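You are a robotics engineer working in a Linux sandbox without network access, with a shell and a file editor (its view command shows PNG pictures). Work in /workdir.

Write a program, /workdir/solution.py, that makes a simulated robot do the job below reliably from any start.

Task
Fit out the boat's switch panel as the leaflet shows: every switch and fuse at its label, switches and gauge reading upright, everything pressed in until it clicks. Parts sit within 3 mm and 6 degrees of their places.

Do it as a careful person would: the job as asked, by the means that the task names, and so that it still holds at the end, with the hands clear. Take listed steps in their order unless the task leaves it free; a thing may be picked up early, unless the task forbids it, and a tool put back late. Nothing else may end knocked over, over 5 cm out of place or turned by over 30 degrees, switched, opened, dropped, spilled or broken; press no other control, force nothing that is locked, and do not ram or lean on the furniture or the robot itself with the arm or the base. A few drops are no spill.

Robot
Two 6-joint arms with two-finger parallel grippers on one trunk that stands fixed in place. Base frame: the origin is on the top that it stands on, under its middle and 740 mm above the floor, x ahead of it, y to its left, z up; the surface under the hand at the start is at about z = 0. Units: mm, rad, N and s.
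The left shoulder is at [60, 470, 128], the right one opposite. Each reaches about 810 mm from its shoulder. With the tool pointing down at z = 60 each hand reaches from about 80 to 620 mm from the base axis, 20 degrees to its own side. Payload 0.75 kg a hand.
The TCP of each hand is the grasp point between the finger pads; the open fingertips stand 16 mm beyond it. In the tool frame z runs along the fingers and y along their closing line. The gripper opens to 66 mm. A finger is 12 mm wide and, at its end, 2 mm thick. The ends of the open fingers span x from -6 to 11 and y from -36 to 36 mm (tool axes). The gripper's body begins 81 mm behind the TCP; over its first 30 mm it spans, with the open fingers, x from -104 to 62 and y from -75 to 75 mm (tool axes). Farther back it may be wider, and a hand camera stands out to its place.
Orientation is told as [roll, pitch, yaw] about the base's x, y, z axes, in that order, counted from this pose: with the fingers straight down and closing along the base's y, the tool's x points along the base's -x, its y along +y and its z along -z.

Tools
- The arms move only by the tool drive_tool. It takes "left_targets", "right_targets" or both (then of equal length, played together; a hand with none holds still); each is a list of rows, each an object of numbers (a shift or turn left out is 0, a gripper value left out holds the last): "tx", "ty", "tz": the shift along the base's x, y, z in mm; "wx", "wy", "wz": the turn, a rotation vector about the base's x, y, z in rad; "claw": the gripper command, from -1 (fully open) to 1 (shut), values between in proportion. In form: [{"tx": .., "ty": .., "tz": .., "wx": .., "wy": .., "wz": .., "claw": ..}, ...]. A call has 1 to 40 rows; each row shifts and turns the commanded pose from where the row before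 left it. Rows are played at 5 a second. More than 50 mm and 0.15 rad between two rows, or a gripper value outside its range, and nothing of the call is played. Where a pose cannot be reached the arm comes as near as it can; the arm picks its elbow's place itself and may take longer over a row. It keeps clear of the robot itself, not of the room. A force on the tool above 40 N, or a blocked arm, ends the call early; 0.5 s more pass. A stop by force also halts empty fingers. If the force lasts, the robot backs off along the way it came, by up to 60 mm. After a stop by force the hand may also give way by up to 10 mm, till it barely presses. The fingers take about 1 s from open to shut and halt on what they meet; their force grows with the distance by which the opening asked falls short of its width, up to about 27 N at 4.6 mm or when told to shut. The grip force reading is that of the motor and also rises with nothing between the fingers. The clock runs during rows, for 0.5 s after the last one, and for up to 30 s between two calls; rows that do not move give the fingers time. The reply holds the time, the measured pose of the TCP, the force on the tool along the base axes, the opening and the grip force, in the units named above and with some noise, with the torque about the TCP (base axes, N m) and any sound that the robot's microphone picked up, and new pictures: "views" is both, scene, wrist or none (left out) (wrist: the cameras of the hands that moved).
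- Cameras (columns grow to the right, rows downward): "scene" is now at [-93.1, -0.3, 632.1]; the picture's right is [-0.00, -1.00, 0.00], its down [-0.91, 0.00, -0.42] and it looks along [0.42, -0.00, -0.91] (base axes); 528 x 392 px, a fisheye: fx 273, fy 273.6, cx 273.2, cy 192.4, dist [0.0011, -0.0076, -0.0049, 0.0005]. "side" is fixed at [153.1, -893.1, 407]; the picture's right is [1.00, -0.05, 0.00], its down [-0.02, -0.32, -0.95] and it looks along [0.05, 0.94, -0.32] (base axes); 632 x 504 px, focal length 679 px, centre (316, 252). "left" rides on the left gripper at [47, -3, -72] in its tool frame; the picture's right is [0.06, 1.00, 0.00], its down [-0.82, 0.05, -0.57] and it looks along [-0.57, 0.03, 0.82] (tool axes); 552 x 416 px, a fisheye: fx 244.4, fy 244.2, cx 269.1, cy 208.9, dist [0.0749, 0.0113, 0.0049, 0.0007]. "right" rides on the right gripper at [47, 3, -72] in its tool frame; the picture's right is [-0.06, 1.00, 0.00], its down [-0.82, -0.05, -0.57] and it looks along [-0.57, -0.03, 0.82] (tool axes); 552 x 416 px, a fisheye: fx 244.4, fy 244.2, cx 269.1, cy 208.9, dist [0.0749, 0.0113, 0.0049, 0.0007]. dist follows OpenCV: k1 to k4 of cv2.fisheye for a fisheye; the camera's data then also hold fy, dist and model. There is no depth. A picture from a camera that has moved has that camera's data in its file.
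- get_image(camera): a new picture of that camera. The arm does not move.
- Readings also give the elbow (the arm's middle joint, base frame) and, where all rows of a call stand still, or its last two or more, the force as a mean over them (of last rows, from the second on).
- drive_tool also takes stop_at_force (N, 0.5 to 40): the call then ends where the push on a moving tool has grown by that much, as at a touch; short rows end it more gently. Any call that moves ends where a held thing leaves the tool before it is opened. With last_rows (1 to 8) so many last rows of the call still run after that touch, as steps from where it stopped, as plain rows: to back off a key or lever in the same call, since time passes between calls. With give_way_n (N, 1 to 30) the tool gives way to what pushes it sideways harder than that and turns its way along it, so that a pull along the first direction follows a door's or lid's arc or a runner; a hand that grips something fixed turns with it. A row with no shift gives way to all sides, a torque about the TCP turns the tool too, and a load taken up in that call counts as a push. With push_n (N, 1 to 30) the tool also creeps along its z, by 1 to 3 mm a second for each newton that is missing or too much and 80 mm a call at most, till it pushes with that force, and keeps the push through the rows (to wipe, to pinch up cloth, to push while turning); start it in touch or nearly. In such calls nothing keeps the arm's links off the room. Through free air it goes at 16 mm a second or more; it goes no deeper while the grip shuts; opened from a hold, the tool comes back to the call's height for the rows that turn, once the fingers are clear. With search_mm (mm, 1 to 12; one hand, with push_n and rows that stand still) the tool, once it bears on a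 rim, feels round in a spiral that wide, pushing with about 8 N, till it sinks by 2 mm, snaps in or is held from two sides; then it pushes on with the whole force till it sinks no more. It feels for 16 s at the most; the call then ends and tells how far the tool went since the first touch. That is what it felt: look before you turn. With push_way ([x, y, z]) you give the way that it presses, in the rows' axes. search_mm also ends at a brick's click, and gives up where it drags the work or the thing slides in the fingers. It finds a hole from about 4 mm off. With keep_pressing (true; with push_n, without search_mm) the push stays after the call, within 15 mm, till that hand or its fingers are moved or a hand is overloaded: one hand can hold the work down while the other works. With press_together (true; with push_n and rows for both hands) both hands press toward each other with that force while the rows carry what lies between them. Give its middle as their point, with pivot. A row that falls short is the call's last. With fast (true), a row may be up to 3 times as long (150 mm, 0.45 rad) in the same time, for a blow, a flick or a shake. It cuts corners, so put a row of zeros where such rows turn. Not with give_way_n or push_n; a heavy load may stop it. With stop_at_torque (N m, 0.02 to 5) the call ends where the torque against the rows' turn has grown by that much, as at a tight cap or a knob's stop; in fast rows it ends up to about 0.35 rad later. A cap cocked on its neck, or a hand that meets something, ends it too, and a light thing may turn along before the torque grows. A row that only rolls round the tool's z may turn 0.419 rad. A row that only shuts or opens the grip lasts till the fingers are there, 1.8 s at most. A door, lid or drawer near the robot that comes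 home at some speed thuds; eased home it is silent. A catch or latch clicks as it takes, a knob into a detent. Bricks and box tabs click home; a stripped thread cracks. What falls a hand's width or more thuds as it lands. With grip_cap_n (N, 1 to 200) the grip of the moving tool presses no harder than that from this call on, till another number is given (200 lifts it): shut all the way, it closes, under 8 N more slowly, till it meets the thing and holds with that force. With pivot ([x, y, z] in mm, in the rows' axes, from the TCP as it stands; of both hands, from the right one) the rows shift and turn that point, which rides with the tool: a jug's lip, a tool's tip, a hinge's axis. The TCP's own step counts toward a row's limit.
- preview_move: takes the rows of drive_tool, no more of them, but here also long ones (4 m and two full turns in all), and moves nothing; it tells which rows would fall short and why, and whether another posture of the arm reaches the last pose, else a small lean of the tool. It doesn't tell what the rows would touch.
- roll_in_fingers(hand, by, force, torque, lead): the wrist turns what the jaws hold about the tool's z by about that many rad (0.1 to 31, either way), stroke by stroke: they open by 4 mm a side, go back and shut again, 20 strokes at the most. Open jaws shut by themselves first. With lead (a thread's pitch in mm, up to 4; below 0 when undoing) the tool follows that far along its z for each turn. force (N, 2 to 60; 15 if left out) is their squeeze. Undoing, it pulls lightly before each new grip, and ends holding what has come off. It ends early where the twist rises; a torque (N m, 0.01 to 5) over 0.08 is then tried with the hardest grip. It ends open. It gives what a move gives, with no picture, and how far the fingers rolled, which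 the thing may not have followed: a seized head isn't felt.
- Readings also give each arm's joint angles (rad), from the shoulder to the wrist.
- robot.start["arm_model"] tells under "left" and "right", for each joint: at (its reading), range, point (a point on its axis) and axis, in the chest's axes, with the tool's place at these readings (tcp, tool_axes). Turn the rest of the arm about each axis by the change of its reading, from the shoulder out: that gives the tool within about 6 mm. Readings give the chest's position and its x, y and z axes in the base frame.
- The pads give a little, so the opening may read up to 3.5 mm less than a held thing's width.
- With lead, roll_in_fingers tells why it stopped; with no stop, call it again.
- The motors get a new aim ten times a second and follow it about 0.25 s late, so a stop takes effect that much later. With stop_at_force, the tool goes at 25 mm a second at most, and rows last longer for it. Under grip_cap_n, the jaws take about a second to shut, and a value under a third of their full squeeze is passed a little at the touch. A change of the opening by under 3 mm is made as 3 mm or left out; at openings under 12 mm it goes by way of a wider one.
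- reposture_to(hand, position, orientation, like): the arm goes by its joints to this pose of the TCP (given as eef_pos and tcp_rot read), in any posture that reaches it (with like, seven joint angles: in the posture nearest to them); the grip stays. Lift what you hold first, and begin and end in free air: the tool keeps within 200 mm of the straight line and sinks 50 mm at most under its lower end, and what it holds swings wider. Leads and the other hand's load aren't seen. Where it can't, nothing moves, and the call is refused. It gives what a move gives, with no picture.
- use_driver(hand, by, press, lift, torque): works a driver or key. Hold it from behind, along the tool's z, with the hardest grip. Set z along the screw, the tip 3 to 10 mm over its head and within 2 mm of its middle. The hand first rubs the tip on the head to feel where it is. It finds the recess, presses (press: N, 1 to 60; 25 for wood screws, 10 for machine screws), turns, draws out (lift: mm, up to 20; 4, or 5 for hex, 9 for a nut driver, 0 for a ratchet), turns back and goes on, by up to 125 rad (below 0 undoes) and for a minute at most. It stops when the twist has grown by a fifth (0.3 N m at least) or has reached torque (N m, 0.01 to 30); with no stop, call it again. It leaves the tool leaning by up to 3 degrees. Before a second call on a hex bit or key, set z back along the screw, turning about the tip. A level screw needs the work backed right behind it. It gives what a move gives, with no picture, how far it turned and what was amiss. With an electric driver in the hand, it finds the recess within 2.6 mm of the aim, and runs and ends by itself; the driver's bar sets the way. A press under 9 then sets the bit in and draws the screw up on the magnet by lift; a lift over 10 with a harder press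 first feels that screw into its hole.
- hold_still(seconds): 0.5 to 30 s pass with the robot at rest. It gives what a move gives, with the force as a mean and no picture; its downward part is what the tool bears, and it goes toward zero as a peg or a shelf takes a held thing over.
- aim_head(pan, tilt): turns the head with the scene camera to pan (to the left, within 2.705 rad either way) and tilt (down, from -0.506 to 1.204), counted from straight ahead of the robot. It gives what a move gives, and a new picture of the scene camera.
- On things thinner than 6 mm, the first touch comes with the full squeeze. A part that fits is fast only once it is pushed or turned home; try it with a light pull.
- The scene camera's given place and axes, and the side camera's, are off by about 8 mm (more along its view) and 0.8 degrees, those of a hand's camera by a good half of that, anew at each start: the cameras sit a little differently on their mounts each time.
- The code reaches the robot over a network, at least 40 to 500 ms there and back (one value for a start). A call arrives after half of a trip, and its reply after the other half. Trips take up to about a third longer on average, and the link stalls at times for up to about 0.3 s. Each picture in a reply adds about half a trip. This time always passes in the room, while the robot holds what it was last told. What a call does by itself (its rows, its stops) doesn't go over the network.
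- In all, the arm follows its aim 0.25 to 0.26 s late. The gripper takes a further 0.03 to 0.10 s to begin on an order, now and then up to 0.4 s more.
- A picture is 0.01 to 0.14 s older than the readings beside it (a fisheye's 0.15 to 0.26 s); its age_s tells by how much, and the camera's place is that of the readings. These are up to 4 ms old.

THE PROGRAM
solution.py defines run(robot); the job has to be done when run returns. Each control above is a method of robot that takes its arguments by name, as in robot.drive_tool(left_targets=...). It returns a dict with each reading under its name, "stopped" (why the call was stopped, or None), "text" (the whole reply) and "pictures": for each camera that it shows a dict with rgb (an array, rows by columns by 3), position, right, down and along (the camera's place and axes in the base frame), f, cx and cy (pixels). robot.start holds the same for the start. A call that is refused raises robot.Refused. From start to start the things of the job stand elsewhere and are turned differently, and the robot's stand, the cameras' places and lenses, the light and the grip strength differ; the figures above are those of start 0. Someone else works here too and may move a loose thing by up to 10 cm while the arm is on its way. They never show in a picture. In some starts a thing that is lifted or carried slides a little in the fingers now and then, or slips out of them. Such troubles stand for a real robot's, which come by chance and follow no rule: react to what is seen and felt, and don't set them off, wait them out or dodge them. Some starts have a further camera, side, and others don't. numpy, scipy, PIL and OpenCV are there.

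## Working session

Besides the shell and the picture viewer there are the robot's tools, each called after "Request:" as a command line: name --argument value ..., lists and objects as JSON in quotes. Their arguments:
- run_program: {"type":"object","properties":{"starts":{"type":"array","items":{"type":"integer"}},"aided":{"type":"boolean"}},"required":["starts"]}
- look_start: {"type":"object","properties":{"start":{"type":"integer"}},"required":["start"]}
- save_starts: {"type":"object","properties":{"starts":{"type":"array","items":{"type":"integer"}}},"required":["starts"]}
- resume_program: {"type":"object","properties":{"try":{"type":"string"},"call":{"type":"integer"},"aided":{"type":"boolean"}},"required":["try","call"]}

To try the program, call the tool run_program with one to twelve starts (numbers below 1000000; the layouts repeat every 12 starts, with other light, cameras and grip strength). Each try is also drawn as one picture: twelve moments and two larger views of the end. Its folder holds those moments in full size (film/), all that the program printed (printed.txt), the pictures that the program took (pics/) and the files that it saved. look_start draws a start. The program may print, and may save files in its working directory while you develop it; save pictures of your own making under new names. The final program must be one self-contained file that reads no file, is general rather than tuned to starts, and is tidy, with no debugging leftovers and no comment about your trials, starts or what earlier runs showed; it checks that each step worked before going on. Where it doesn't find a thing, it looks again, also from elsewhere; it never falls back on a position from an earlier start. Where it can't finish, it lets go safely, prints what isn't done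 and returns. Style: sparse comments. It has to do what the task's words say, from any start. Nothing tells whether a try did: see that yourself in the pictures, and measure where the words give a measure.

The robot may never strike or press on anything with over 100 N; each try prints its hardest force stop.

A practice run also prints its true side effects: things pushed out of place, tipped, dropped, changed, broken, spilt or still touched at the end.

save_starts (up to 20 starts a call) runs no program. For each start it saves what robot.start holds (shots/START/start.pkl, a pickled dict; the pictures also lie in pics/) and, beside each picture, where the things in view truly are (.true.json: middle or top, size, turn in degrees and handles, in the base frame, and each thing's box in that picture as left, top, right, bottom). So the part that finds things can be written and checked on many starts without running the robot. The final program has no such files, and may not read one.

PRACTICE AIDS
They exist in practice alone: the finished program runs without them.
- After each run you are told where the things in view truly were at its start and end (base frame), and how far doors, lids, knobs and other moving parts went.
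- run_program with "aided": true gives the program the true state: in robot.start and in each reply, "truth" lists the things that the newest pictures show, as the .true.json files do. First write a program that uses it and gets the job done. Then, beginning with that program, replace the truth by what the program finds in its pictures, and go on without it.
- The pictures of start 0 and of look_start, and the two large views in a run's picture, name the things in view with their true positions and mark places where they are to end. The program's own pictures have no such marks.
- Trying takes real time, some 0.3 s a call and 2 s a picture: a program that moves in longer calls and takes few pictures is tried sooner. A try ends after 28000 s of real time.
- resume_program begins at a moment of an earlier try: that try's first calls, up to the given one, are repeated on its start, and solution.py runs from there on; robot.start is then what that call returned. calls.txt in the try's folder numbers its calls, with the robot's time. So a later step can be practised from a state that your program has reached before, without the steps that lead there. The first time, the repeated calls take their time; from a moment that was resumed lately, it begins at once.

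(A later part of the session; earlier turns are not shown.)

```bash
cd /workdir && cat src/h_find.py src/i_eyes.py
```

```text
# ---------------------------------------------------------------- finding things

def evidence(real, ground, colour):
    """From -1 where a colour is not the one sought to 1 where it is; 0 where the background has that colour."""
    vivid = np.linalg.norm(tint(colour)) > 0.2

    def features(rgb):
        rgb = np.maximum(rgb, 0)
        return tint(rgb) + (0.15 if vivid else 0.6) * np.log(rgb + 30).mean(-1, keepdims=True)

    got, signs = features(real) - features(ground), []
    for sheen in (0, 0.045) if vivid else (0,):
        way = features((np.power(colour, 2.2) + sheen * 255 ** 2.2) ** (1 / 2.2)) - features(ground)
        size = np.linalg.norm(way, axis=-1) + 1e-3
        share = np.clip(np.sum(got * way, -1) / size ** 2, 0, 1.5)
        off = np.linalg.norm(got - share[..., None] * way, axis=-1) / (0.06 + 0.25 * size * np.maximum(share, 0.5))
        match = np.clip((share - 0.15) / 0.55, 0, 1) * np.exp(-off ** 2 / 2)
        signs.append((2 * match - 1) * np.clip(size / 0.1 - 0.7, 0, 1))
    return np.max(signs, 0)


def best_of(scored):
    return max(scored, key=lambda each: each[0])


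def grid(xs, ys):
    return np.stack(np.meshgrid(xs, ys), -1)


class View:
    """A picture, its camera's true pose and what rides with the camera. Colours are balanced by the table's."""

    def __init__(self, room, picture, camera, riders=(), gain=1.0):
        self.room, self.picture, self.camera, self.riders = room, picture, camera, list(riders)
        self.up, self.gain = camera[2, :3], gain
        pixels = grid(*(np.arange(10, size - 10, 10) for size in picture.size))
        rays = picture.rays(pixels).reshape(-1, 3)
        x, y, _ = self.meet(rays, 0).T
        bare = (render(self.scene(), rays, self.up, TABLE)[2] < 0) & picture.shows(pixels).ravel()
        bare &= (rays @ self.up < -0.3) & (np.abs(x - 200) < 250) & (np.abs(y) < 400)
        if bare.sum() > 80:
            colours = picture.rgb[pixels[..., 1], pixels[..., 0]].reshape(-1, 3)[bare].astype(float)
            low, high = np.percentile(colours.sum(1), (45, 85))
            self.gain = TABLE / np.median(colours[(colours.sum(1) >= low) & (colours.sum(1) <= high)], 0)
        picture.image = (picture.rgb * self.gain).astype(np.float32)

    def scene(self, without=None):
        return self.room.scene(self.camera, without) + self.riders

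    def meet(self, rays, height):
        rays = rays @ self.camera[:3, :3].T
        return self.camera[:3, 3] + rays * ((height - self.camera[2, 3]) / np.minimum(rays[..., 2:], -1e-3))

    def pixel(self, point):
        return self.picture.project(apply(inverse(self.camera), point))

    def candidates(self, thing):
        """Rays toward the likeliest blots of the thing's colour."""
        points = np.dstack([grid(np.arange(-100, 560, 2.0), np.arange(-460, 460, 2.0)), np.full((460, 330), 20.0)])
        pixels = self.pixel(points)
        shown = self.picture.shows(pixels)
        rays = unit(apply(inverse(self.camera), points[shown]))
        blots = np.zeros(shown.shape, np.float32)
        blots[shown] = np.maximum(0, evidence(self.picture.sample(pixels)[shown], render(self.scene(thing), rays, self.up, TABLE)[1], thing.colour))
        width = np.sqrt(thing.size[0] * thing.size[1]) / 6
        blots = cv2.GaussianBlur(blots, (0, 0), width) - cv2.GaussianBlur(blots, (0, 0), 2.5 * width)
        peaks = np.argwhere((blots == cv2.dilate(blots, np.ones((9, 9)))) & (blots > max(0.05, 0.3 * blots.max())))
        return [unit(apply(inverse(self.camera), points[i, j])) for i, j in sorted(peaks, key=lambda p: -blots[tuple(p)])[:4]]

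    def guesses(self, thing, ray, rests):
        """The best pose along a ray for each way of resting, with its rough score."""
        for rest, floor in itertools.product(rests, (0, 14, PLATE_Z)):
            slotted = isinstance(thing, Fuse) and rest is thing.rests[0]
            height = floor - 7 * slotted + apply(rest, thing.centre)[2]
            middle = self.meet(ray, height)
            if self.room.floor(middle, thing) != floor or slotted and floor != 14:
                continue
            patch, best = Patch(self, thing, middle), (-np.inf,)
            yaws = np.arange(0, 2 * PI, PI / 10) if abs(rest[2, 2]) < 0.9 else [0] if thing.round else np.arange(0, PI, PI / 16)
            for yaw in [yaw_of(self.room.stand.pose) + PI / 2] if slotted else yaws:
                pose = flat(*middle[:2], yaw, floor - 7 * slotted) @ rest
                score, towards = patch.slide(pose)
                if score > best[0]:
                    best = score, shift(*self.meet(towards, height) - middle) @ pose
            yield best

    def refine(self, thing, pose, doubt=3.0):
        """Fits the edges of a resting thing. Returns how well it then explains the picture, and its pose."""
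        middle = apply(pose, thing.centre)
        spin = 1e-4 if thing.round and abs(pose[2, 2]) > 0.99 else 0.1
        height, rock = (3, 0.15) if middle[2] > PLATE_Z + 2 and not thing.seated else (0.4, 0.005 + 0.04 * (abs(pose[2, 2]) < 0.99))
        into = adjoint(inverse(pose) @ shift(*middle))
        covariance = into @ spread(doubt, doubt, height, rock, rock, spin) @ into.T
        distance = np.linalg.norm(middle - self.camera[:3, 3])
        reach = int(np.clip(2.2 * doubt * self.picture.focal[0] / distance, 3, 14))
        fit = Fit(self.picture, thing.solids, inverse(self.camera) @ pose, covariance, self.scene(thing), self.up, TABLE,
                  (reach, reach // 4 + 2, 3))
        pose, by_edges = self.camera @ fit.pose, 0.6 if distance < 300 else 0.25
        return self.rate(thing, pose) * (1 - by_edges * max(0, 1 - fit.quality / 0.5)), pose

    def rate(self, thing, pose):
        return Patch(self, thing, apply(pose, thing.centre)).rate(pose)

    def shows(self, thing, pose):
        patch = Patch(self, thing, apply(pose, thing.centre))
        kinds, depth = patch.masks(pose)
        return np.sum((kinds < 3) & patch.shown & (depth < patch.depth + 0.5)) > 0.6 * np.sum(kinds < 3)

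    def track(self, thing, pose):
        """Finds a thing again near a pose."""
        middle = apply(pose, thing.centre)
        patch, rough = Patch(self, thing, middle), []
        for yaw in [0] if thing.round and abs(pose[2, 2]) > 0.99 else (0, 0.12, -0.12, 0.25, -0.25):
            turned = flat(*middle[:2], yaw) @ shift(*-middle[:2]) @ pose
            score, towards = patch.slide(turned)
            rough.append((score - 20 * abs(yaw), shift(*self.meet(towards, middle[2]) - middle) @ turned))
        return self.refine(thing, best_of(rough)[1])

    def find(self, thing, toppled=True):
        """Finds a thing anywhere in the picture; upright is the likelier way to rest."""
        best, rays = (0.0, None), self.candidates(thing)
        for rests, odds in ((thing.rests[:1], 1), (thing.rests[1:] * toppled, 0.8)):
            if best[0] < 0.62:
                rough = [(self.rate(thing, pose), pose) for ray in rays for _, pose in self.guesses(thing, ray, rests)
                         if self.riders or all(np.linalg.norm(apply(pose, thing.centre) - at) > 15 for at in thing.refuted)]
                fine = [self.refine(thing, pose) for score, pose in sorted(rough, key=lambda each: -each[0])[:3] if score > 0.1]
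                best = best_of([best] + [(odds * score, pose) for score, pose in fine])
        return best

    def upright(self, part, pose):
        """The pose turned about the part's axis as the marks on its top say, and how clear they are."""
        top = pose @ shift(z=part.size[2])
        if not part.marked or unit(self.camera[:3, 3] - top[:3, 3]) @ top[:3, 2] < 0.4:
            return 0.0, pose
        if part.round:
            args = self.picture, self.camera, dial_model(), (11.6, 11.6)
            score, seen = match_from_above(*args, top, 2.0, np.radians(np.arange(0, 360, 4)), 0.4)
            score, seen = match_from_above(*args, seen, 0.8, np.radians(np.arange(-4, 4.1, 0.5)), 0.2)
            return score, pose @ turn(z=yaw_of(inverse(top) @ seen))
        face = np.log(plan_view(self.picture, self.camera, top, (5, 14), 1.0)[0].clip(0) + 30)
        plain = np.median(face[[6, 7, 8, -7, -8, -9]], (0, 1))
        low, high = (np.percentile(np.linalg.norm(end - plain, axis=-1).mean(0), 20) for end in (face[:3], face[-3:]))
        return abs(high - low) / (high + low + 0.1), pose @ turn(z=PI * (low > high))


class Patch:
    """The part of a picture around a thing, as evidence for its own colour and for its dark body."""

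    def __init__(self, view, thing, middle):
        self.view, self.thing = view, thing
        distance = np.linalg.norm(middle - view.camera[:3, 3])
        self.step = thing.radius / 15 * view.picture.focal[0] / distance
        pixels = view.pixel(middle) + self.step * grid(*[np.arange(-27, 28)] * 2)
        self.rays, self.shown = view.picture.rays(pixels), view.picture.shows(pixels)
        depth, ground, _ = render(view.scene(thing), self.rays.reshape(-1, 3), view.up, TABLE)
        self.depth, real = depth.reshape(self.shown.shape), view.picture.sample(pixels)
        free = self.shown & (self.depth > distance - thing.radius)
        ground = ground.reshape(real.shape)
        if free.any():
            gains = np.median((ground / (np.abs(real) + 1))[free], 0)
            real = real * np.clip(gains / gains.mean(), 0.93, 1.07) * np.clip(gains.mean(), 0.85, 1.6)
        self.signs = [(free * evidence(real, ground, colour)).astype(np.float32) for colour in (thing.colour, DARK)]
        self.kinds = np.array([0 if tuple(solid.colours[0]) == thing.colour else 1 if solid.colours[0].max() < 70 else 2
                               for solid in thing.solids] + [3])

    def masks(self, pose):
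        seen = inverse(self.view.camera) @ pose
        depth, colour, owner = render([([solid], seen) for solid in self.thing.solids], self.rays.reshape(-1, 3), self.view.up, TABLE)
        kinds = self.kinds[owner]
        kinds[(kinds == 0) & (min(self.thing.colour) > 200) & (colour.min(1) < 170)] = 2  # white in the shade tells nothing
        return kinds.reshape(self.shown.shape), depth.reshape(self.shown.shape)

    def slide(self, pose):
        kinds = self.masks(pose)[0][9:-9, 9:-9]
        sums = sum(cv2.matchTemplate(sign, (kinds == k).astype(np.float32), cv2.TM_CCORR) for k, sign in enumerate(self.signs))
        _, score, _, (x, y) = cv2.minMaxLoc(sums)
        return score, self.rays[y + 18, x + 18]

    def rate(self, pose):
        """About 1 where the thing's colours fill its outline and do not spill over it."""
        kinds, depth = self.masks(pose)
        visible = self.shown & (depth < self.depth + 0.5)
        away = cv2.distanceTransform((kinds == 3).astype(np.uint8), cv2.DIST_L2, 3) - 1 / self.step
        score = area = 0
        for k, weight in enumerate((1, 0.5 * (1 in self.kinds))):
            score += weight * self.signs[k][visible & (kinds == k)].sum()
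            area += weight * max(np.sum(visible & (kinds == k)), 0.4 * np.sum(kinds == k))
        return (score - np.maximum(self.signs[0], 0)[(away > 1) & (away < 6)].sum()) / max(area, 1)


class Looks:
    """A part's marks and shading, pixel by pixel, to know it by in later pictures. Poses are in the camera's frame."""

    def __init__(self, view, part, pose):
        rays = view.picture.rays(view.picture.project(apply(pose, part.centre)) + grid(*[np.arange(-75, 76)] * 2))
        depth, _, owner = render([(part.solids, pose), *view.riders], rays.reshape(-1, 3), view.up, TABLE)
        self.mask = cv2.erode(np.float32(owner == 0).reshape(rays.shape[:2]), np.ones((4, 4)))
        self.points = apply(inverse(pose), rays * np.minimum(depth, 300).reshape(*rays.shape[:2], 1))
        self.first = self.marks(view.picture, pose)

    def marks(self, picture, pose):
        grey = self.mask * np.log(picture.sample(picture.project(apply(pose, self.points))).clip(0).mean(2) + 30)
        fine, coarse = (cv2.GaussianBlur(grey, (0, 0), s) / (cv2.GaussianBlur(self.mask, (0, 0), s) + 1e-6) for s in (1, 4))
        return unit((np.tanh((fine - coarse) / 0.08) * self.mask).ravel())

    def likeness(self, picture, pose):
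        return self.marks(picture, pose) @ self.first


def find_leaflet(view):
    """The leaning board's pose, by the pattern of its pictures."""
    template = cv2.GaussianBlur(top_view(PRINT, (230, 170), 5.0).mean(2), (0, 0), 1.5)[::3, ::3].ravel()
    points = apply(LEANING, np.c_[grid(np.arange(-230, 231, 15), np.arange(-19, 322, 15)).reshape(-1, 2), 0 * template])
    grey = cv2.GaussianBlur(np.log(view.picture.image.mean(2) + 30), (0, 0), 3)

    def best(places):
        scores = []
        for chunk in np.array_split(np.array(places), 1 + len(places) // 500):
            x, y, yaw = chunk.T[..., None]
            pixels = view.pixel(np.stack([x + np.cos(yaw) * points[:, 0] - np.sin(yaw) * points[:, 1],
                                          y + np.sin(yaw) * points[:, 0] + np.cos(yaw) * points[:, 1], 0 * x + points[:, 2]], -1))
            shown = view.picture.shows(pixels)
            values = cv2.remap(grey, *np.moveaxis(pixels, -1, 0).astype(np.float32), cv2.INTER_LINEAR)
            shown &= values > np.log(100)
            count = shown.sum(1, keepdims=True) + 1e-6
            a, b = (shown * (v - np.sum(v * shown, 1, keepdims=True) / count) for v in (values, template))
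            scores.append(np.sum(a * b, 1) / np.sqrt(np.sum(a * a + 1e-3, 1) * np.sum(b * b, 1) + 1e-6) * np.sqrt(shown.mean(1)))
        return np.concatenate(scores).max(), places[np.concatenate(scores).argmax()]

    facing = yaw_of(view.room.panel)
    places = [(*apply(view.room.panel, (x, y, 0))[:2], facing + yaw)
              for x in range(-300, 301, 20) for y in range(80, 461, 20) for yaw in np.arange(-0.6, 0.61, 0.15)]
    score, place = best(places)
    score, place = best([np.add(place, d) for d in itertools.product(range(-15, 16, 5), range(-15, 16, 5), np.arange(-0.1, 0.11, 0.025))])
    return score, flat(*place)


# ---------------------------------------------------------------- keeping track of the room

FOUND = 0.42  # the least rating of a thing that is really there


class Eyes:
    def __init__(self, robot, room, arms):
        self.robot, self.room, self.arms = robot, room, arms
        self.calibration, self.gains, self.last_seen = None, {}, None

    def view(self, arm, picture, with_load=True):
        riders = [arm.fingers()] + ([(arm.part.solids, inverse(arm.mount) @ arm.hold)] if arm.part and with_load else [])
        view = View(self.room, picture, arm.camera, riders, self.gains.get(arm, 1.0))
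        self.gains[arm] = view.gain
        return view

    def overview(self, pan=0.0, tilt=1.2):
        """A view from the head, whose place the panel tells better than its mount does."""
        reply = self.robot.aim_head(pan=pan, tilt=tilt)
        picture = Picture(reply["pictures"]["scene"])
        keep("scene", None, None, reply, "scene", self.room)  #D
        if self.room.panel is None:
            return picture
        guess = inverse(picture.pose) @ self.room.panel
        into = adjoint(inverse(guess))
        start = match_from_above(picture, picture.pose, PANEL, (156, 66), self.room.panel, 36, np.radians(np.arange(-3, 3.1)), 1.5)[1]
        fit = Fit(picture, PANEL, guess, into @ spread(8, 8, 16, 0.012, 0.012, 0.012) @ into.T, self.room.scene(picture.pose)[1:],
                  start=inverse(picture.pose) @ start)
        log("overview", fit.quality)  #D
        return View(self.room, picture, self.room.panel @ inverse(fit.pose) if fit.quality > 0.4 else picture.pose)

    def find_panel(self):
        for pan, tilt in ((0, 1.2), (0, 0.9), (0.6, 1.0), (-0.6, 1.0)):
            score, pose = find_panel(self.overview(pan, tilt))
            log("find panel", score)  #D
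            if score > 0.55:
                self.room.panel, self.calibration = pose, Calibration(self.arms, pose)
                return
        raise Trouble("the panel is not to be seen")

    def find_leaflet(self):
        self.room.leaflet = None
        score, pose = find_leaflet(self.overview())
        log("leaflet", score, pose[:2, 3])  #D
        self.room.leaflet = pose if score > 0.35 else None

    def fit_mount(self, arm, picture):
        """The camera's place on the hand, from the fingers that it sees."""
        guess, into = inverse(MOUNTS[arm.hand]), adjoint(MOUNTS[arm.hand])
        covariance = into @ spread(3.5, 3.5, 6, 0.006, 0.006, 0.006) @ into.T
        fits = [Fit(picture, finger_model(arm.opening), guess, covariance, up=-guess[:3, 2], reaches=(20, 10, 5, 3),
                    start=shift(x, y) @ guess) for x, y in ((0, 0), (6, 0), (-6, 0), (0, 6), (0, -6))]
        arm.mount = inverse(max(fits, key=lambda fit: fit.support).pose)

    def fit_panel(self, arm, picture):
        """Refines the calibration. Returns the panel's pose as it is seen from here, or None."""
        view, doubt = self.view(arm, picture), self.calibration.doubt(arm)
        guess, covariance, reaches = self.room.panel, 4 * doubt + spread(0.5, 0.5, 0.5, 0.003, 0.003, 0.003), (6, 3)
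        if np.trace(doubt[:3, :3]) > 9:
            guess = match_from_above(picture, arm.camera, PANEL, (156, 66), guess, 40, np.radians(np.arange(-9, 9.1, 1.5)), 2.0, view.riders)[1]
            covariance, reaches = spread(8, 8, 8, 0.05, 0.05, 0.03), (14, 8, 4, 3)
        fit = Fit(picture, PANEL, inverse(arm.camera) @ guess, covariance, view.scene()[1:], ground=TABLE, reaches=reaches)
        log("panel q %.2f sup %d" % (fit.quality, fit.support), vector_of(inverse(self.room.panel) @ arm.camera @ fit.pose) * DEG)  #D
        keep("panel", arm, arm.part, arm.reply, arm.hand, self.room)  #D
        if fit.quality < 0.55 or fit.support < 70:
            return None
        self.calibration.add(arm, fit)
        before, self.room.panel = self.room.panel, self.calibration.panel
        for part in self.room.parts:
            if part.seated:
                part.pose = self.room.panel @ inverse(before) @ part.pose
        return arm.camera @ fit.pose

    def place(self, thing, pose):
        """Notes a thing's new pose; the stand and the fuses in it move as one."""
        stand = self.room.stand
        group = [stand] + [part for part in self.room.loose() if isinstance(part, Fuse) and self.room.slotted(part.pose)]
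        if thing in group and thing.pose is not None and pose is not None and (thing is stand or self.room.slotted(pose)):
            pose = pose @ turn(z=PI * (pose[:3, 0] @ thing.pose[:3, 0] < 0))
            move = pose @ inverse(thing.pose) if thing is stand else shift(*(pose - thing.pose)[:2, 3])
            for each in group:
                each.pose = move @ each.pose
        thing.pose = pose

    def search(self, view, things, toppled=True):
        """Looks for things all over a view; the best match claims its place first."""
        for attempt in range(2):
            found = sorted(((*view.find(thing, toppled), thing) for thing in things), key=lambda each: -each[0])
            if found:  #D
                log("search", *["%s %.2f" % (t.name, q) for q, _, t in found])  #D
            things = []
            for score, pose, thing in found:
                if score > FOUND and view.rate(thing, pose) > FOUND:
                    self.place(thing, view.upright(thing, pose)[1] if view.riders else pose)
                elif score > FOUND:
                    things.append(thing)

    def survey(self, pan=0.0, tilt=1.2):
        """Brings the places of the loose things up to date by the head's camera."""
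        view, stand = self.overview(pan, tilt), self.room.stand
        score, pose = view.find(stand)
        log("stand", score)  #D
        if score > 0.3 and (stand.pose is None or np.linalg.norm(pose[:3, 3] - stand.pose[:3, 3]) > 8):
            self.place(stand, pose)
        large = [part for part in self.room.parts if not part.seated and not isinstance(part, Fuse)]
        for part in large:
            if part.pose is not None and view.shows(part, part.pose) and view.track(part, part.pose)[0] < FOUND:
                part.pose = None
        self.search(view, [part for part in large if part.pose is None])

    def refresh(self, view, part, thorough=False):
        """Measures a part anew from close by. Returns whether it was found."""
        score, pose = view.track(part, part.pose)
        slotted = isinstance(part, Fuse) and self.room.slotted(part.pose)
        if not slotted and (score < 0.55 or thorough and not part.upright):
            score, pose = best_of([(score, pose), view.find(part)])
        if thorough or score < 0.55:  #D
            log("pre" if thorough else "neighbour " + part.name, score, pose is not None and vector_of(inverse(part.pose) @ pose) * DEG)  #D
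        found = pose is not None and score > FOUND - 0.12 * (np.linalg.norm(between(part.pose, pose)[:3]) < 6)
        if found:
            clear, turned = view.upright(part, pose)
            self.place(part, turned if clear > 0.3 else pose)
            if thorough and part.marked:  #D
                log("marks", clear, np.degrees(yaw_of(inverse(pose) @ turned)))  #D
        return found

    def refresh_around(self, view, point, without=None):
        for part in self.room.parts:
            if part is not without and part.pose is not None and not part.seated:
                if np.linalg.norm(apply(part.pose, part.centre) - point) < 95 and view.shows(part, part.pose):
                    self.refresh(view, part)

    def inspect(self, arm, picture, part):
        """Measures a part and its neighbours from close by; forgets its place if it is not there."""
        view, middle = self.view(arm, picture), apply(part.pose, part.centre)
        found = self.refresh(view, part, thorough=True)
        keep("pre", arm, part, arm.reply, arm.hand, self.room)  #D
        if not found:
            part.pose, self.last_seen = None, middle
            part.refuted.append(middle)
            raise Trouble(f"the {part.name} is not where it was")
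        part.looks = Looks(view, part, inverse(view.camera) @ part.pose)
        self.refresh_around(view, apply(part.pose, part.centre), part)
        self.search(view, [other for other in self.room.parts if other.pose is None and not isinstance(other, Fuse)])

    def fit_held(self, arm, picture, just_taken=False):
        """Measures how a part sits in the fingers: as it was taken, slid down, or shifted in some other way."""
        part, view, to_camera = arm.part, self.view(arm, picture, with_load=False), inverse(arm.mount)
        down = -arm.pose[2, :3] * (1, 0, 1)

        def likeness(seen):
            return part.looks.likeness(picture, seen)

        depth = max([0] if just_taken else [0, *np.arange(1, 9, 0.25)],
                    key=lambda s: likeness(to_camera @ shift(*s * down) @ arm.settled) - 0.12 * (s > 0))
        hold = arm.settled = shift(*depth * down) @ arm.settled
        into = adjoint(inverse(hold) @ shift(*PAD))

        def fit(sigmas, reaches, x=0, z=0, pitch=0):
            start = to_camera @ shift(*PAD) @ shift(x, 0, z) @ turn(y=pitch) @ shift(*-PAD) @ hold
            return Fit(picture, part.solids, to_camera @ hold, into @ spread(*sigmas) @ into.T, view.scene(part), view.up,
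                       TABLE, reaches, start)

        def merit(each):
            return np.log(each.support + 2) + 2.5 * likeness(each.pose)

        def show(tag, each):  #D
            log("  hold", tag, "q %.2f like %.2f merit %.2f" % (each.quality, likeness(each.pose), merit(each)), np.linalg.solve(into, vector_of(inverse(to_camera @ hold) @ each.pose)) * DEG)  #D
#D
        best = firm = fit((1, 0.3, 0.4, 0.01, 0.02, 0.015 if part.round else 0.006), (8, 4, 3))
        show("SLID %.1f" % depth if depth else "firm", firm)  #D
        if firm.quality < 0.5 or likeness(firm.pose) < 0.5:
            starts = itertools.product((0, 5, -5), (0, 5), (0, 0.25, -0.25, 0.5, -0.5))
            loose = max((fit((3, 0.5, 3, 0.02, 0.2, 0.03), (12, 6, 3), *start) for start in starts), key=merit)
            best = loose if merit(loose) > merit(firm) + 0.5 else firm
            show("loose" if best is firm else "LOOSE", loose)  #D
        clear, turned = view.upright(part, arm.camera @ best.pose)
        arm.hold = inverse(arm.pose) @ turned if clear > 0.3 else arm.mount @ best.pose
        keep("held", arm, arm.part, arm.reply, arm.hand, self.room)  #D
        if just_taken or best is not firm or np.linalg.norm(between(hold, arm.hold)[3:]) > 1:
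            arm.settled, part.looks = arm.hold, Looks(view, part, to_camera @ arm.hold)

    def fit_seated(self, arm, picture, part):
        """Measures a part that should be in its seat. It is fitted when it has clicked and is seen in its place."""
        part.seated = True
        panel = self.fit_panel(arm, picture)
        view, panel = self.view(arm, picture), self.room.panel if panel is None else panel
        height, tilt, starts = (0.5, 0.01, [0]) if arm.clicked else (2, 0.05, [0, 3, 6])
        into = adjoint(shift(z=-part.depth))
        covariance = into @ spread(0.6, 0.6, height, tilt, tilt, 1e-4 if part.round else 0.04) @ into.T
        seat = min((panel @ seat for seat in part.seats()), key=lambda seat: np.linalg.norm(between(seat, part.pose)[3:]))
        guess = inverse(arm.camera) @ seat
        fit = max((Fit(picture, part.solids, guess, covariance, view.scene(part), view.up, TABLE, start=guess @ shift(z=z))
                   for z in starts), key=lambda each: each.support)
        clear, pose = view.upright(part, arm.camera @ fit.pose)
        offset = vector_of(inverse(seat) @ (pose if clear > 0.3 else arm.camera @ fit.pose))
        there = view.rate(part, pose) > 0.25 or fit.quality > 0.45
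        log("  sits q %.2f rate %.2f marks %.2f" % (fit.quality, view.rate(part, pose), clear), offset * DEG)  #D
        part.pose = self.room.panel @ inverse(panel) @ seat @ pose_of(offset) if there else None
        part.seated = arm.clicked and there and np.linalg.norm(offset[:3]) < 3 and np.linalg.norm(offset[3:]) < 0.09
        keep("sits", arm, part, arm.reply, arm.hand, self.room)  #D
        log("  seated", part.seated, arm.clicked)  #D
        if not there:
            self.last_seen = seat[:3, 3]
            raise Trouble(f"the {part.name} is not in its seat")
```

```bash
cd /workdir && cat debug.py | head -90; cat g7.py; cat g9.py
```

```text
import pickle,sys,time,traceback
np.set_printoptions(precision=1,suppress=True,linewidth=200)
DEG=np.array([1,1,1,57.3,57.3,57.3]); KEPT=[]; TRACE=[]; import re,collections; ODD=collections.defaultdict(list)
def log(*a): print(*[('%.2f'%x if isinstance(x,float) else ' '.join(str(x).split())) for x in a],flush=True)
def keep(tag,a,part,reply,cam,room):
    if tag in('held','pre','sits') and reply.get('truth'):
        X=a.pose@a.hold if tag=='held' else part.pose
        for t in reply['truth']:
            if X is not None and t['name'].replace('rocker ','').endswith(part.name): log('   TRUE',tag,(t['centre']-apply(X,part.centre))@(a.pose[:3,:3] if tag=='held' else np.eye(3)),'tilt',t['tilt'],round(np.degrees(tilt_of(X))),'yaw',round(wrap(t['yaw']-np.degrees(yaw_of(X)),180)))
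    if cam in reply['pictures']: KEPT.append(dict(tag=tag,cam=cam,time=reply['time'],pic=reply['pictures'][cam],truth=reply.get('truth'),part=part and part.name,tool=a and a.pose,mount=a and a.mount,opening=a and a.opening,hold=a.hold if a and a.part else None,panel=room.panel,stand=room.stand.pose,leaflet=room.leaflet,poses={p.name:p.pose for p in room.parts}))
_note=Arm.note
def note(self,reply):
    _note(self,reply)
    st=[f.name for f in traceback.extract_stack(limit=7)[:-2]]
    TRACE.append(dict(time=reply['time'],hand=self.hand,by=st,aim=self.links.joints(self.aim) if hasattr(self,'aim') else None,q=self.angles,lags=self.lags.copy(),force=self.force,opening=self.opening,pose=self.pose,stopped=reply.get('stopped')))
    if reply.get('heard'): log('   ***',reply['heard'],reply['time'])
    for l in reply.get('text','').split('\n'):
        if len(TRACE)>4 and not reply.get('truth'): ODD[re.sub('[-0-9.]+','#',l)[:300]].append(round(reply['time']))
    if reply.get('stopped'): log('   STOP',reply['stopped'],reply['time'])
Arm.note=note
_run=run
def run(robot):
    t0=time.process_time()
    with open('out.txt','w') as sys.stdout:
        try: _run(robot)
        except Exception: traceback.print_exc(file=sys.stdout); sys.__stdout__.write('CRASH\n')
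        finally: pickle.dump(KEPT,open('log.pkl','wb')); pickle.dump(TRACE,open('trace.pkl','wb')); [print('ODD',len(v),v[:8],k) for k,v in ODD.items() if len(v)<50]; print('cpu',round(time.process_time()-t0))
    sys.stdout=sys.__stdout__
from dev import *
# g7.py run:part:tag:index ...
out=[]
for a in sys.argv[1:]:
    run,name,tag,idx=a.split(':'); K=[k for k in load(run) if k['tag']==tag and (k['part'] or '').startswith(name)]
    for i in map(int,idx.split(',')):
        k=K[i]; v,parts=review(k); p=parts[k['part']]; pic=v.picture
        X=k['tool']@k['hold'] if tag in('held',) else p.pose
        if X is None: X=k['panel']@p.seat
        g=inverse(v.camera)@X
        f=Fit(pic,p.solids,g,spread(*[.001]*3,*[1e-5]*3),v.scene(p),v.up,TABLE,reaches=(3,))
        c=pic.project(apply(g,p.centre)); w=int(max(p.size.max(),30)*1.0*244/np.linalg.norm(apply(g,p.centre))+16); out.append(cv2.resize(draw(pic,f,3,(*c,w),0.6),(400,400)))
        cv2.putText(out[-1],'%s %s %d'%(run[-2:],tag,i),(3,14),0,0.5,(0,255,255),1)
mont(out,'v/a.png',3 if len(out)<10 else 4)
from dev import *
out=[]
for a in sys.argv[1:]:
    run,name,tag,idx=a.split(':'); K=[k for k in load(run) if k['tag']==tag and (k['part'] or '').startswith(name)]
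    for i in map(int,idx.split(',')):
        k=K[i]; v,parts=review(k); p=parts[k['part']]
        out+=patchim(v,p,p.pose,300)[:2]; print(a,i,v.track(p,p.pose)[0])
mont(out,'v/a.png',4)
```

```bash
cd /workdir && cat src/f_parts.py src/g_plan.py
```

```text
# ---------------------------------------------------------------- the parts and the room around them

PAD = np.array([3.5, 0, 13])  # where the fingers grip, in the tool's frame
Grip = namedtuple("Grip", "pose width angle slant by_head")


class Thing:
    """Something loose. Its frame lies under its middle, z up and y toward the top of its writing."""

    round = marked = seated = False
    tilts = (turn(),)  # in which it can rest

    def __init__(self, name, colour, solids):
        self.name, self.colour, self.solids, self.pose = name, colour, solids, None
        self.corners = np.vstack([solid.corners for solid in solids])
        self.size = np.ptp(self.corners, axis=0)
        self.centre = np.array([0, 0, self.size[2] / 2])
        self.radius = np.linalg.norm(self.corners - self.centre, axis=1).max()
        self.refuted = []  # places where a close look did not find it
        self.rests = [shift(*-apply(tilt, self.centre)[:2], -apply(tilt, self.corners)[:, 2].min()) @ tilt for tilt in self.tilts]

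    @property
    def upright(self):
        return self.pose[2, 2] > 0.9

    def block(self):
        return self.pose @ shift(*self.centre), self.size / 2, self.size[0] / 2 * self.round


class Part(Thing):
    head = body = ()  # widths across y and x, and the height that the fingertips go to
    depth = 0.0  # above its seat where it starts to enter
    lean = 0.0  # on entering
    span = 0.0  # between the fingertips that press on its top

    def __init__(self, name, colour, solids, seat):
        super().__init__(name, colour, solids)
        self.seat, self.grips, self.looks = shift(*seat), [], None
        for (*widths, tip), way, most in ((self.head, 1, 12), (self.body, -1, 18)):
            for k, slant in itertools.product(range(0, 24, 1 if self.round else 6), np.arange(-most, most + 1) / 10):
                pad = shift(z=tip + way * (5.3 * abs(np.sin(slant)) + 3 * np.cos(slant))) @ turn(y=PI * (way < 0) - slant)
                self.grips.append(Grip(turn(z=k * PI / 12) @ pad @ DOWN @ shift(*-PAD), widths[k % 12 > 0], k * PI / 12,
                                       slant, way > 0))

    def seats(self):
        """The poses on the panel that count as its place."""
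        return [self.seat @ turn(z=k * PI / 12) for k in range(24 if self.round and not self.marked else 1)]


class Switch(Part):
    head, body = (39, 22.2, 26.5), (35.6, 20, 14)
    depth, span, marked = 21.5, 13, True
    tilts = turn(), turn(y=1.48), turn(x=1.38), turn(y=PI)


class Fuse(Part):
    head, body, depth = (5.2, 19.2, 12), (5.2, 19.2, 15), 7.0
    tilts = turn(), turn(x=PI / 2)

    def seats(self):
        return [self.seat, self.seat @ turn(z=PI)]


class Gauge(Part):
    head, body = (35.5, 35.5, 27), (28.1, 28.1, 15)
    depth, lean, span, round, marked = 24.0, 0.1, 26, True, True
    tilts = turn(), turn(y=1.41), turn(y=PI)


class Outlet(Part):
    head, body = (35.9, 35.9, 32), (28.3, 28.3, 15)
    depth, lean, span, round = 30.0, 0.1, 26, True
    tilts = turn(), turn(y=1.445), turn(y=PI)


class Cap(Part):
    head, body = (13.3, 13.3, 13), (19.3, 19.3, 6)
    depth, lean, round = 7.8, 0.1, True
    tilts = turn(), turn(y=0.97), turn(y=2.17), turn(y=PI)


def leaflet_steps():
    """The parts with their seats on the panel, step by step."""
    return [[Switch(f"{name} switch", rgb, switch_model(rgb), (x, 10, -20))
             for (name, rgb), x in zip(SWITCHES.items(), COLUMNS)],
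            [Fuse(f"{name} fuse", rgb, fuse_model(rgb), (x, -32, 1)) for (name, rgb), x in zip(FUSES.items(), COLUMNS)],
            [Gauge("gauge", DIAL, gauge_model(), (107, 29, -24))],
            [Outlet("outlet", (55, 55, 56), outlet_model(), (107, -29, -30))],
            [Cap("dust cap", RUBBER, cap_model(RUBBER), (107, -29, 0.8))]]


def hand_points(opening):
    """Points on the gripper's skin, in the tool's frame."""
    points = []
    for t, side in itertools.product((0, 0.05, 0.1, 0.16, 0.23, 0.3, 0.4, 0.5, 0.65, 0.8, 1), (1, -1)):
        xs, z = np.linspace(-1.6 - 27 * t, 9.1 + 16 * t, 5), 16 - 72 * t
        points += [(x, side * (opening / 2 + 1.5 + 35 * t), z) for x in xs]
        points += [(x, side * (opening / 2 + 7 * t), z) for x in xs[::4]]
    for xs, ys, zs in (((-36, 36, 4), (-79, 79, 9), (-78, -112)), ((40, 66, 2), (-16, 16, 3), (-66, -95)),
                       ((-108, -50, 4), (-30, 30, 3), (-81, -160)), ((-35, 35, 2), (-35, 35, 2), (-160, -230))):
        points += itertools.product(np.linspace(*xs), np.linspace(*ys), zs)
    return np.array(points)


def corner_distance(a, b):
    return np.hypot(np.maximum(a, 0), np.maximum(b, 0)) + np.minimum(np.maximum(a, b), 0)


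class Room:
    """Where everything is, as far as it has been seen."""

    def __init__(self, shoulders):
        self.steps, self.shoulders = leaflet_steps(), np.array(shoulders)
        self.parts = [part for step in self.steps for part in step]
        self.stand = Thing("fuse stand", WOOD, [box(180, 50, 0, 14, WOOD)])
        self.panel = self.leaflet = None

    def loose(self, without=None):
        return [thing for thing in (self.stand, *self.parts) if thing.pose is not None and thing is not without]

    def floor(self, point, without=None):
        """The height of what a thing would lie on there; infinite where the robot stands."""
        if np.hypot(*point[:2]) < 50 or np.linalg.norm(self.shoulders[:, :2] - point[:2], axis=1).min() < 115:
            return np.inf
        tops = [(self.panel, (146, 60), PLATE_Z)] + [(self.stand.pose, (90, 25), 14)] * (self.stand in self.loose(without))
        return max([z for pose, half, z in tops if np.all(np.abs(apply(inverse(pose), point)[:2]) < half)], default=0)

    def slotted(self, pose):
        """Whether a fuse in this pose stands in the stand."""
        return pose[2, 2] > 0.9 and abs(pose[2, 3] - 7) < 4

    def blocks(self, without=None):
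        """Obstacles as pose, half size and corner radius."""
        blocks = [(shift(z=-50), (2000, 2000, 50), 0), (np.eye(4), (52, 52, 100), 52), (turn(y=-0.26), (40, 40, 700), 40),
                  (self.panel @ shift(z=-24), (148.5, 60, 24), 0), (self.panel @ shift(z=-45), (160, 64, 3), 0),
                  (self.panel @ shift(-29, -32, 5), (98, 6.6, 5), 0)]
        blocks += [(shift(x, y), (r, r, z), r) for x, y, _ in self.shoulders for r, z in ((86, 210), (110, 22))]
        if self.leaflet is not None:
            blocks.append((self.leaflet @ LEANING @ shift(0, 148, -60), (220, 160, 70), 0))
        return blocks + [thing.block() for thing in self.loose(without)]

    def gaps(self, poses, points, without=None, limit=16):
        """For each pose and obstacle, how near the points come to it."""
        poses, blocks = np.asarray(poses), self.blocks(without)
        cloud = points @ poses[:, :3, :3].transpose(0, 2, 1) + poses[:, None, :3, 3]
        low, high, gaps = cloud.min(0), cloud.max(0), np.full((len(poses), len(blocks)), float(limit))
        for k, (pose, half, corner) in enumerate(blocks):
            extent = np.abs(pose[:3, :3]) @ half + limit
            near = np.all((low < pose[:3, 3] + extent) & (high > pose[:3, 3] - extent), 1)
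            if near.any():
                out = np.abs((cloud[:, near] - pose[:3, 3]) @ pose[:3, :3]) - half + (corner, corner, 0)
                side = corner_distance(out[..., 0], out[..., 1]) - corner
                gaps[:, k] = np.minimum(corner_distance(side, out[..., 2]).min(1), limit)
        return gaps

    def scene(self, camera, without=None):
        """What a camera should see, the panel first."""
        known = [(PANEL, self.panel), (LEAFLET, self.leaflet), (POLE, turn())]
        known += [(ARM_FOOT, shift(x, y)) for x, y, _ in self.shoulders]
        known += [(thing.solids, thing.pose) for thing in self.loose(without)]
        return [(solids, inverse(camera) @ pose) for solids, pose in known if pose is not None]


# ---------------------------------------------------------------- choosing grips and ways

Plan = namedtuple("Plan", "arm grip opening goal to_seat")


def raised(pose, height):
    return shift(z=max(0, height - pose[2, 3])) @ pose


def sweep(arm, start, goal):
    """Poses from start to goal with the joints turning evenly, never below the straight line."""
    first, last = arm.links.joints(start), arm.links.joints(goal)
    n = 2 + int(max(np.linalg.norm(goal[:3, 3] - start[:3, 3]) / 26, np.abs(last - first).max() / 0.1))
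    return [raised(arm.links.tool(first + (last - first) * s), start[2, 3] + (goal[2, 3] - start[2, 3]) * s)
            for s in np.linspace(0, 1, n + 1)[1:]]


def route(room, arm, goal, opening):
    """A way up, across and down that clears everything, as low as may be; None if there is none."""
    start, points = arm.pose, hand_points(max(opening, arm.opening))
    if arm.part:
        points = np.vstack([points, apply(arm.hold, arm.part.corners[::3])])
    for detour, height in itertools.product((False, True), (0, 70, 85, 100, 115, 130, 150, 180, 220)):
        stops = [raised(start, height), *[arm.home] * detour, raised(goal, height)]
        across = [stops[0]] + [pose for a, b in zip(stops, stops[1:]) for pose in sweep(arm, a, b)]
        short = np.linalg.norm(goal[:2, 3] - start[:2, 3]) < 12 and np.abs(between(start, goal)[3:]).max() < 0.2
        gaps = room.gaps(across, points, arm.part, 60).min(0)
        clear = gaps.min() > 3 if short else gaps.min() > 14 and gaps[0] > 50
        if clear and min(map(arm.links.slack, across[1:])) > min(0, arm.links.slack(start) - 0.01):
            way = line(start, across[0], 15) + across + across[-1:] + line(across[-1], goal, 15)
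            if arm.allows(way):
                return way
    return None


def strain(arm, pose):
    """How ill a pose suits an arm, which also has to come at it from above."""
    cost = 0
    for each in (pose, shift(z=65) @ pose):
        q, slack = arm.links.joints(each), arm.links.slack(each)
        if slack < 0.07:
            return np.inf
        cost += 1.5 * max(0, 0.85 - q[2] + arm.links.crank) + 2 * max(0, 0.3 - slack)
    return cost


def crowding(room, part, poses, opening):
    """How tight it is around the fingers in each pose."""
    points = hand_points(opening)
    gaps = np.minimum(room.gaps(poses, points, part), room.gaps(shift(z=30) @ poses, points, part))
    return np.where(gaps.min(1) < 1.2, np.inf, 2.5 * np.exp(-np.maximum(gaps, 0) / 2).sum(1))


def ratings(room, arms, part, pose, grips, spare):
    """For each arm and grip, the cost of holding a part that lies in a pose."""
    tools = pose @ np.array([grip.pose for grip in grips])
    widths, costs = np.array([grip.width for grip in grips]), np.full(len(grips), np.inf)
    steep = (tools[:, 2, 2] < -np.cos(0.98)) & (np.abs(tools[:, 2, 1]) < 0.3)
    for width in set(widths[steep]):
        chosen = steep & (widths == width)
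        costs[chosen] = crowding(room, part, tools[chosen], width + spare) + 8 * np.abs(tools[chosen, 2, 1])
    return np.array([[cost + strain(arm, tool) if cost < np.inf else cost for cost, tool in zip(costs, tools)] for arm in arms])


def free_spots(room, part):
    """Clear places on the table, the best first."""
    spots = np.array([shift(x, y, 20) for x in range(60, 441, 20) for y in range(-300, 301, 20)])
    gaps = room.gaps(spots, np.zeros((1, 3)), part, 90)[:, 1:].min(1)
    side = np.sign(apply(room.panel, part.seat[:3, 3])[1] + 1e-9)
    reach = np.linalg.norm(spots[:, :2, 3] - (60, 470 * side), axis=1)
    costs = -gaps + 0.25 * np.abs(reach - 360) + 0.05 * np.linalg.norm(spots[:, :2, 3] - part.pose[:2, 3], axis=1)
    chosen = []
    for k in np.argsort(costs):
        if gaps[k] > 45 and all(np.linalg.norm(spots[k, :2, 3] - other) > 70 for other in chosen):
            chosen.append(spots[k, :2, 3])
    return chosen[:5]


def goals_for(room, part):
    """Sets of poses to take a part to: its seat, failing that the table, where it can be taken anew."""
    if isinstance(part, Fuse) or part.upright:
        yield [room.panel @ seat for seat in part.seats()], True
    if not isinstance(part, Fuse):
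        for rests, (x, y) in itertools.product([part.rests[:1], part.rests[1:-1]][:2 - part.upright], free_spots(room, part)):
            yield [flat(x, y, yaw_of(room.panel) + k * PI / 6) @ rest for k in range(12) for rest in rests], False


def onward(room, arms, part, goal):
    """What a goal costs by the turn to it and, if the part is to lie there, by standing it up afterwards."""
    if goal[2, 2] > 0.9:
        return 0.4 * np.linalg.norm(between(part.pose, goal)[3:]) * (not part.round)
    grips = [grip for grip in part.grips if grip.by_head and 0.55 < abs(grip.slant) < 0.85]
    return 2 * ratings(room, arms, part, goal, grips, 14).min()


def plan_for(room, arms, part):
    """The cheapest way to take a part on toward its seat."""
    spares = (14, 8, 5)
    taking = np.array([ratings(room, arms, part, part.pose, part.grips, spare) + 0.08 * (14 - spare) for spare in spares])
    usable = np.flatnonzero(np.isfinite(taking).any((0, 1)))
    for goals, to_seat in goals_for(room, part):
        limit = 0.95 if isinstance(part, Fuse) else 0.55
        picked = [k for k in usable if not to_seat or part.grips[k].by_head and abs(part.grips[k].slant) < limit]
        if not picked:
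            continue
        grips = [part.grips[k] for k in picked]
        costs = np.array([ratings(room, arms, part, goal, grips, 8) + onward(room, arms, part, goal) for goal in goals])
        costs += taking.min(0)[:, picked] + [1.2 * abs(grip.slant) + (grip.width != part.head[0]) for grip in grips]
        refused = set()
        for g, a, k in zip(*np.unravel_index(np.argsort(costs, None), costs.shape)):
            arm, grip = arms[a], grips[k]
            if costs[g, a, k] == np.inf or len(refused) > 40:
                break
            for key, tool in (((a, k), part.pose @ grip.pose), ((a, k, g), goals[g] @ grip.pose)):
                if key in refused or not arm.reaches(tool):
                    refused.add(key)
                    break
            else:
                return Plan(arm, grip, grip.width + spares[taking[:, a, picked[k]].argmin()], goals[g], to_seat)
    return None


def touch_for(room, arms, part):
    """An arm, the point of its fingertips and its pose, to press on the top of a part."""
    grips = [grip for grip in part.grips if grip.by_head and abs(grip.slant) < 0.55 and grip.width == part.head[0]]
    costs = ratings(room, arms, part, part.pose, grips, 0) + [3 * abs(grip.slant) for grip in grips]
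    for a, k in zip(*np.unravel_index(np.argsort(costs, None)[:30], costs.shape)):
        tip = np.array([3.8 + np.clip(53 * grips[k].slant, -5.3, 5.3), 0, 16])
        touch = part.pose @ shift(z=part.size[2]) @ frame(grips[k].pose[:3, :3]) @ shift(*-tip)
        if costs[a, k] < np.inf and arms[a].reaches(touch, 40):
            return arms[a], tip, touch
    raise Trouble(f"the {part.name} cannot be pressed")


def viewpoints(room, arms, point, height=105):
    """Arms and tool poses that show a point to the hand's camera, the easiest first, each from another side."""
    choices = []
    for arm, yaw, pitch in itertools.product(arms, np.arange(0, 2 * PI, PI / 6), (0, -0.25, 0.25)):
        pose = flat(*point[:2], yaw, point[2] + height) @ shift(-15 - 200 * pitch) @ turn(y=-pitch) @ DOWN
        if room.gaps([pose], hand_points(66)).min() > 15:
            roll = abs(arm.links.joints(pose)[5] - arm.angles[5])
            choices.append((strain(arm, shift(z=-45) @ pose) + 2 * abs(pitch) + 0.1 * roll, yaw, arm, pose))
    used = []
    for cost, yaw, arm, pose in sorted(choices, key=lambda each: each[0]):
        if cost < np.inf and all(abs(wrap(yaw - other)) > 1.2 for other in used) and arm.reaches(pose, 10):
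            used.append(yaw)
            yield arm, pose
```

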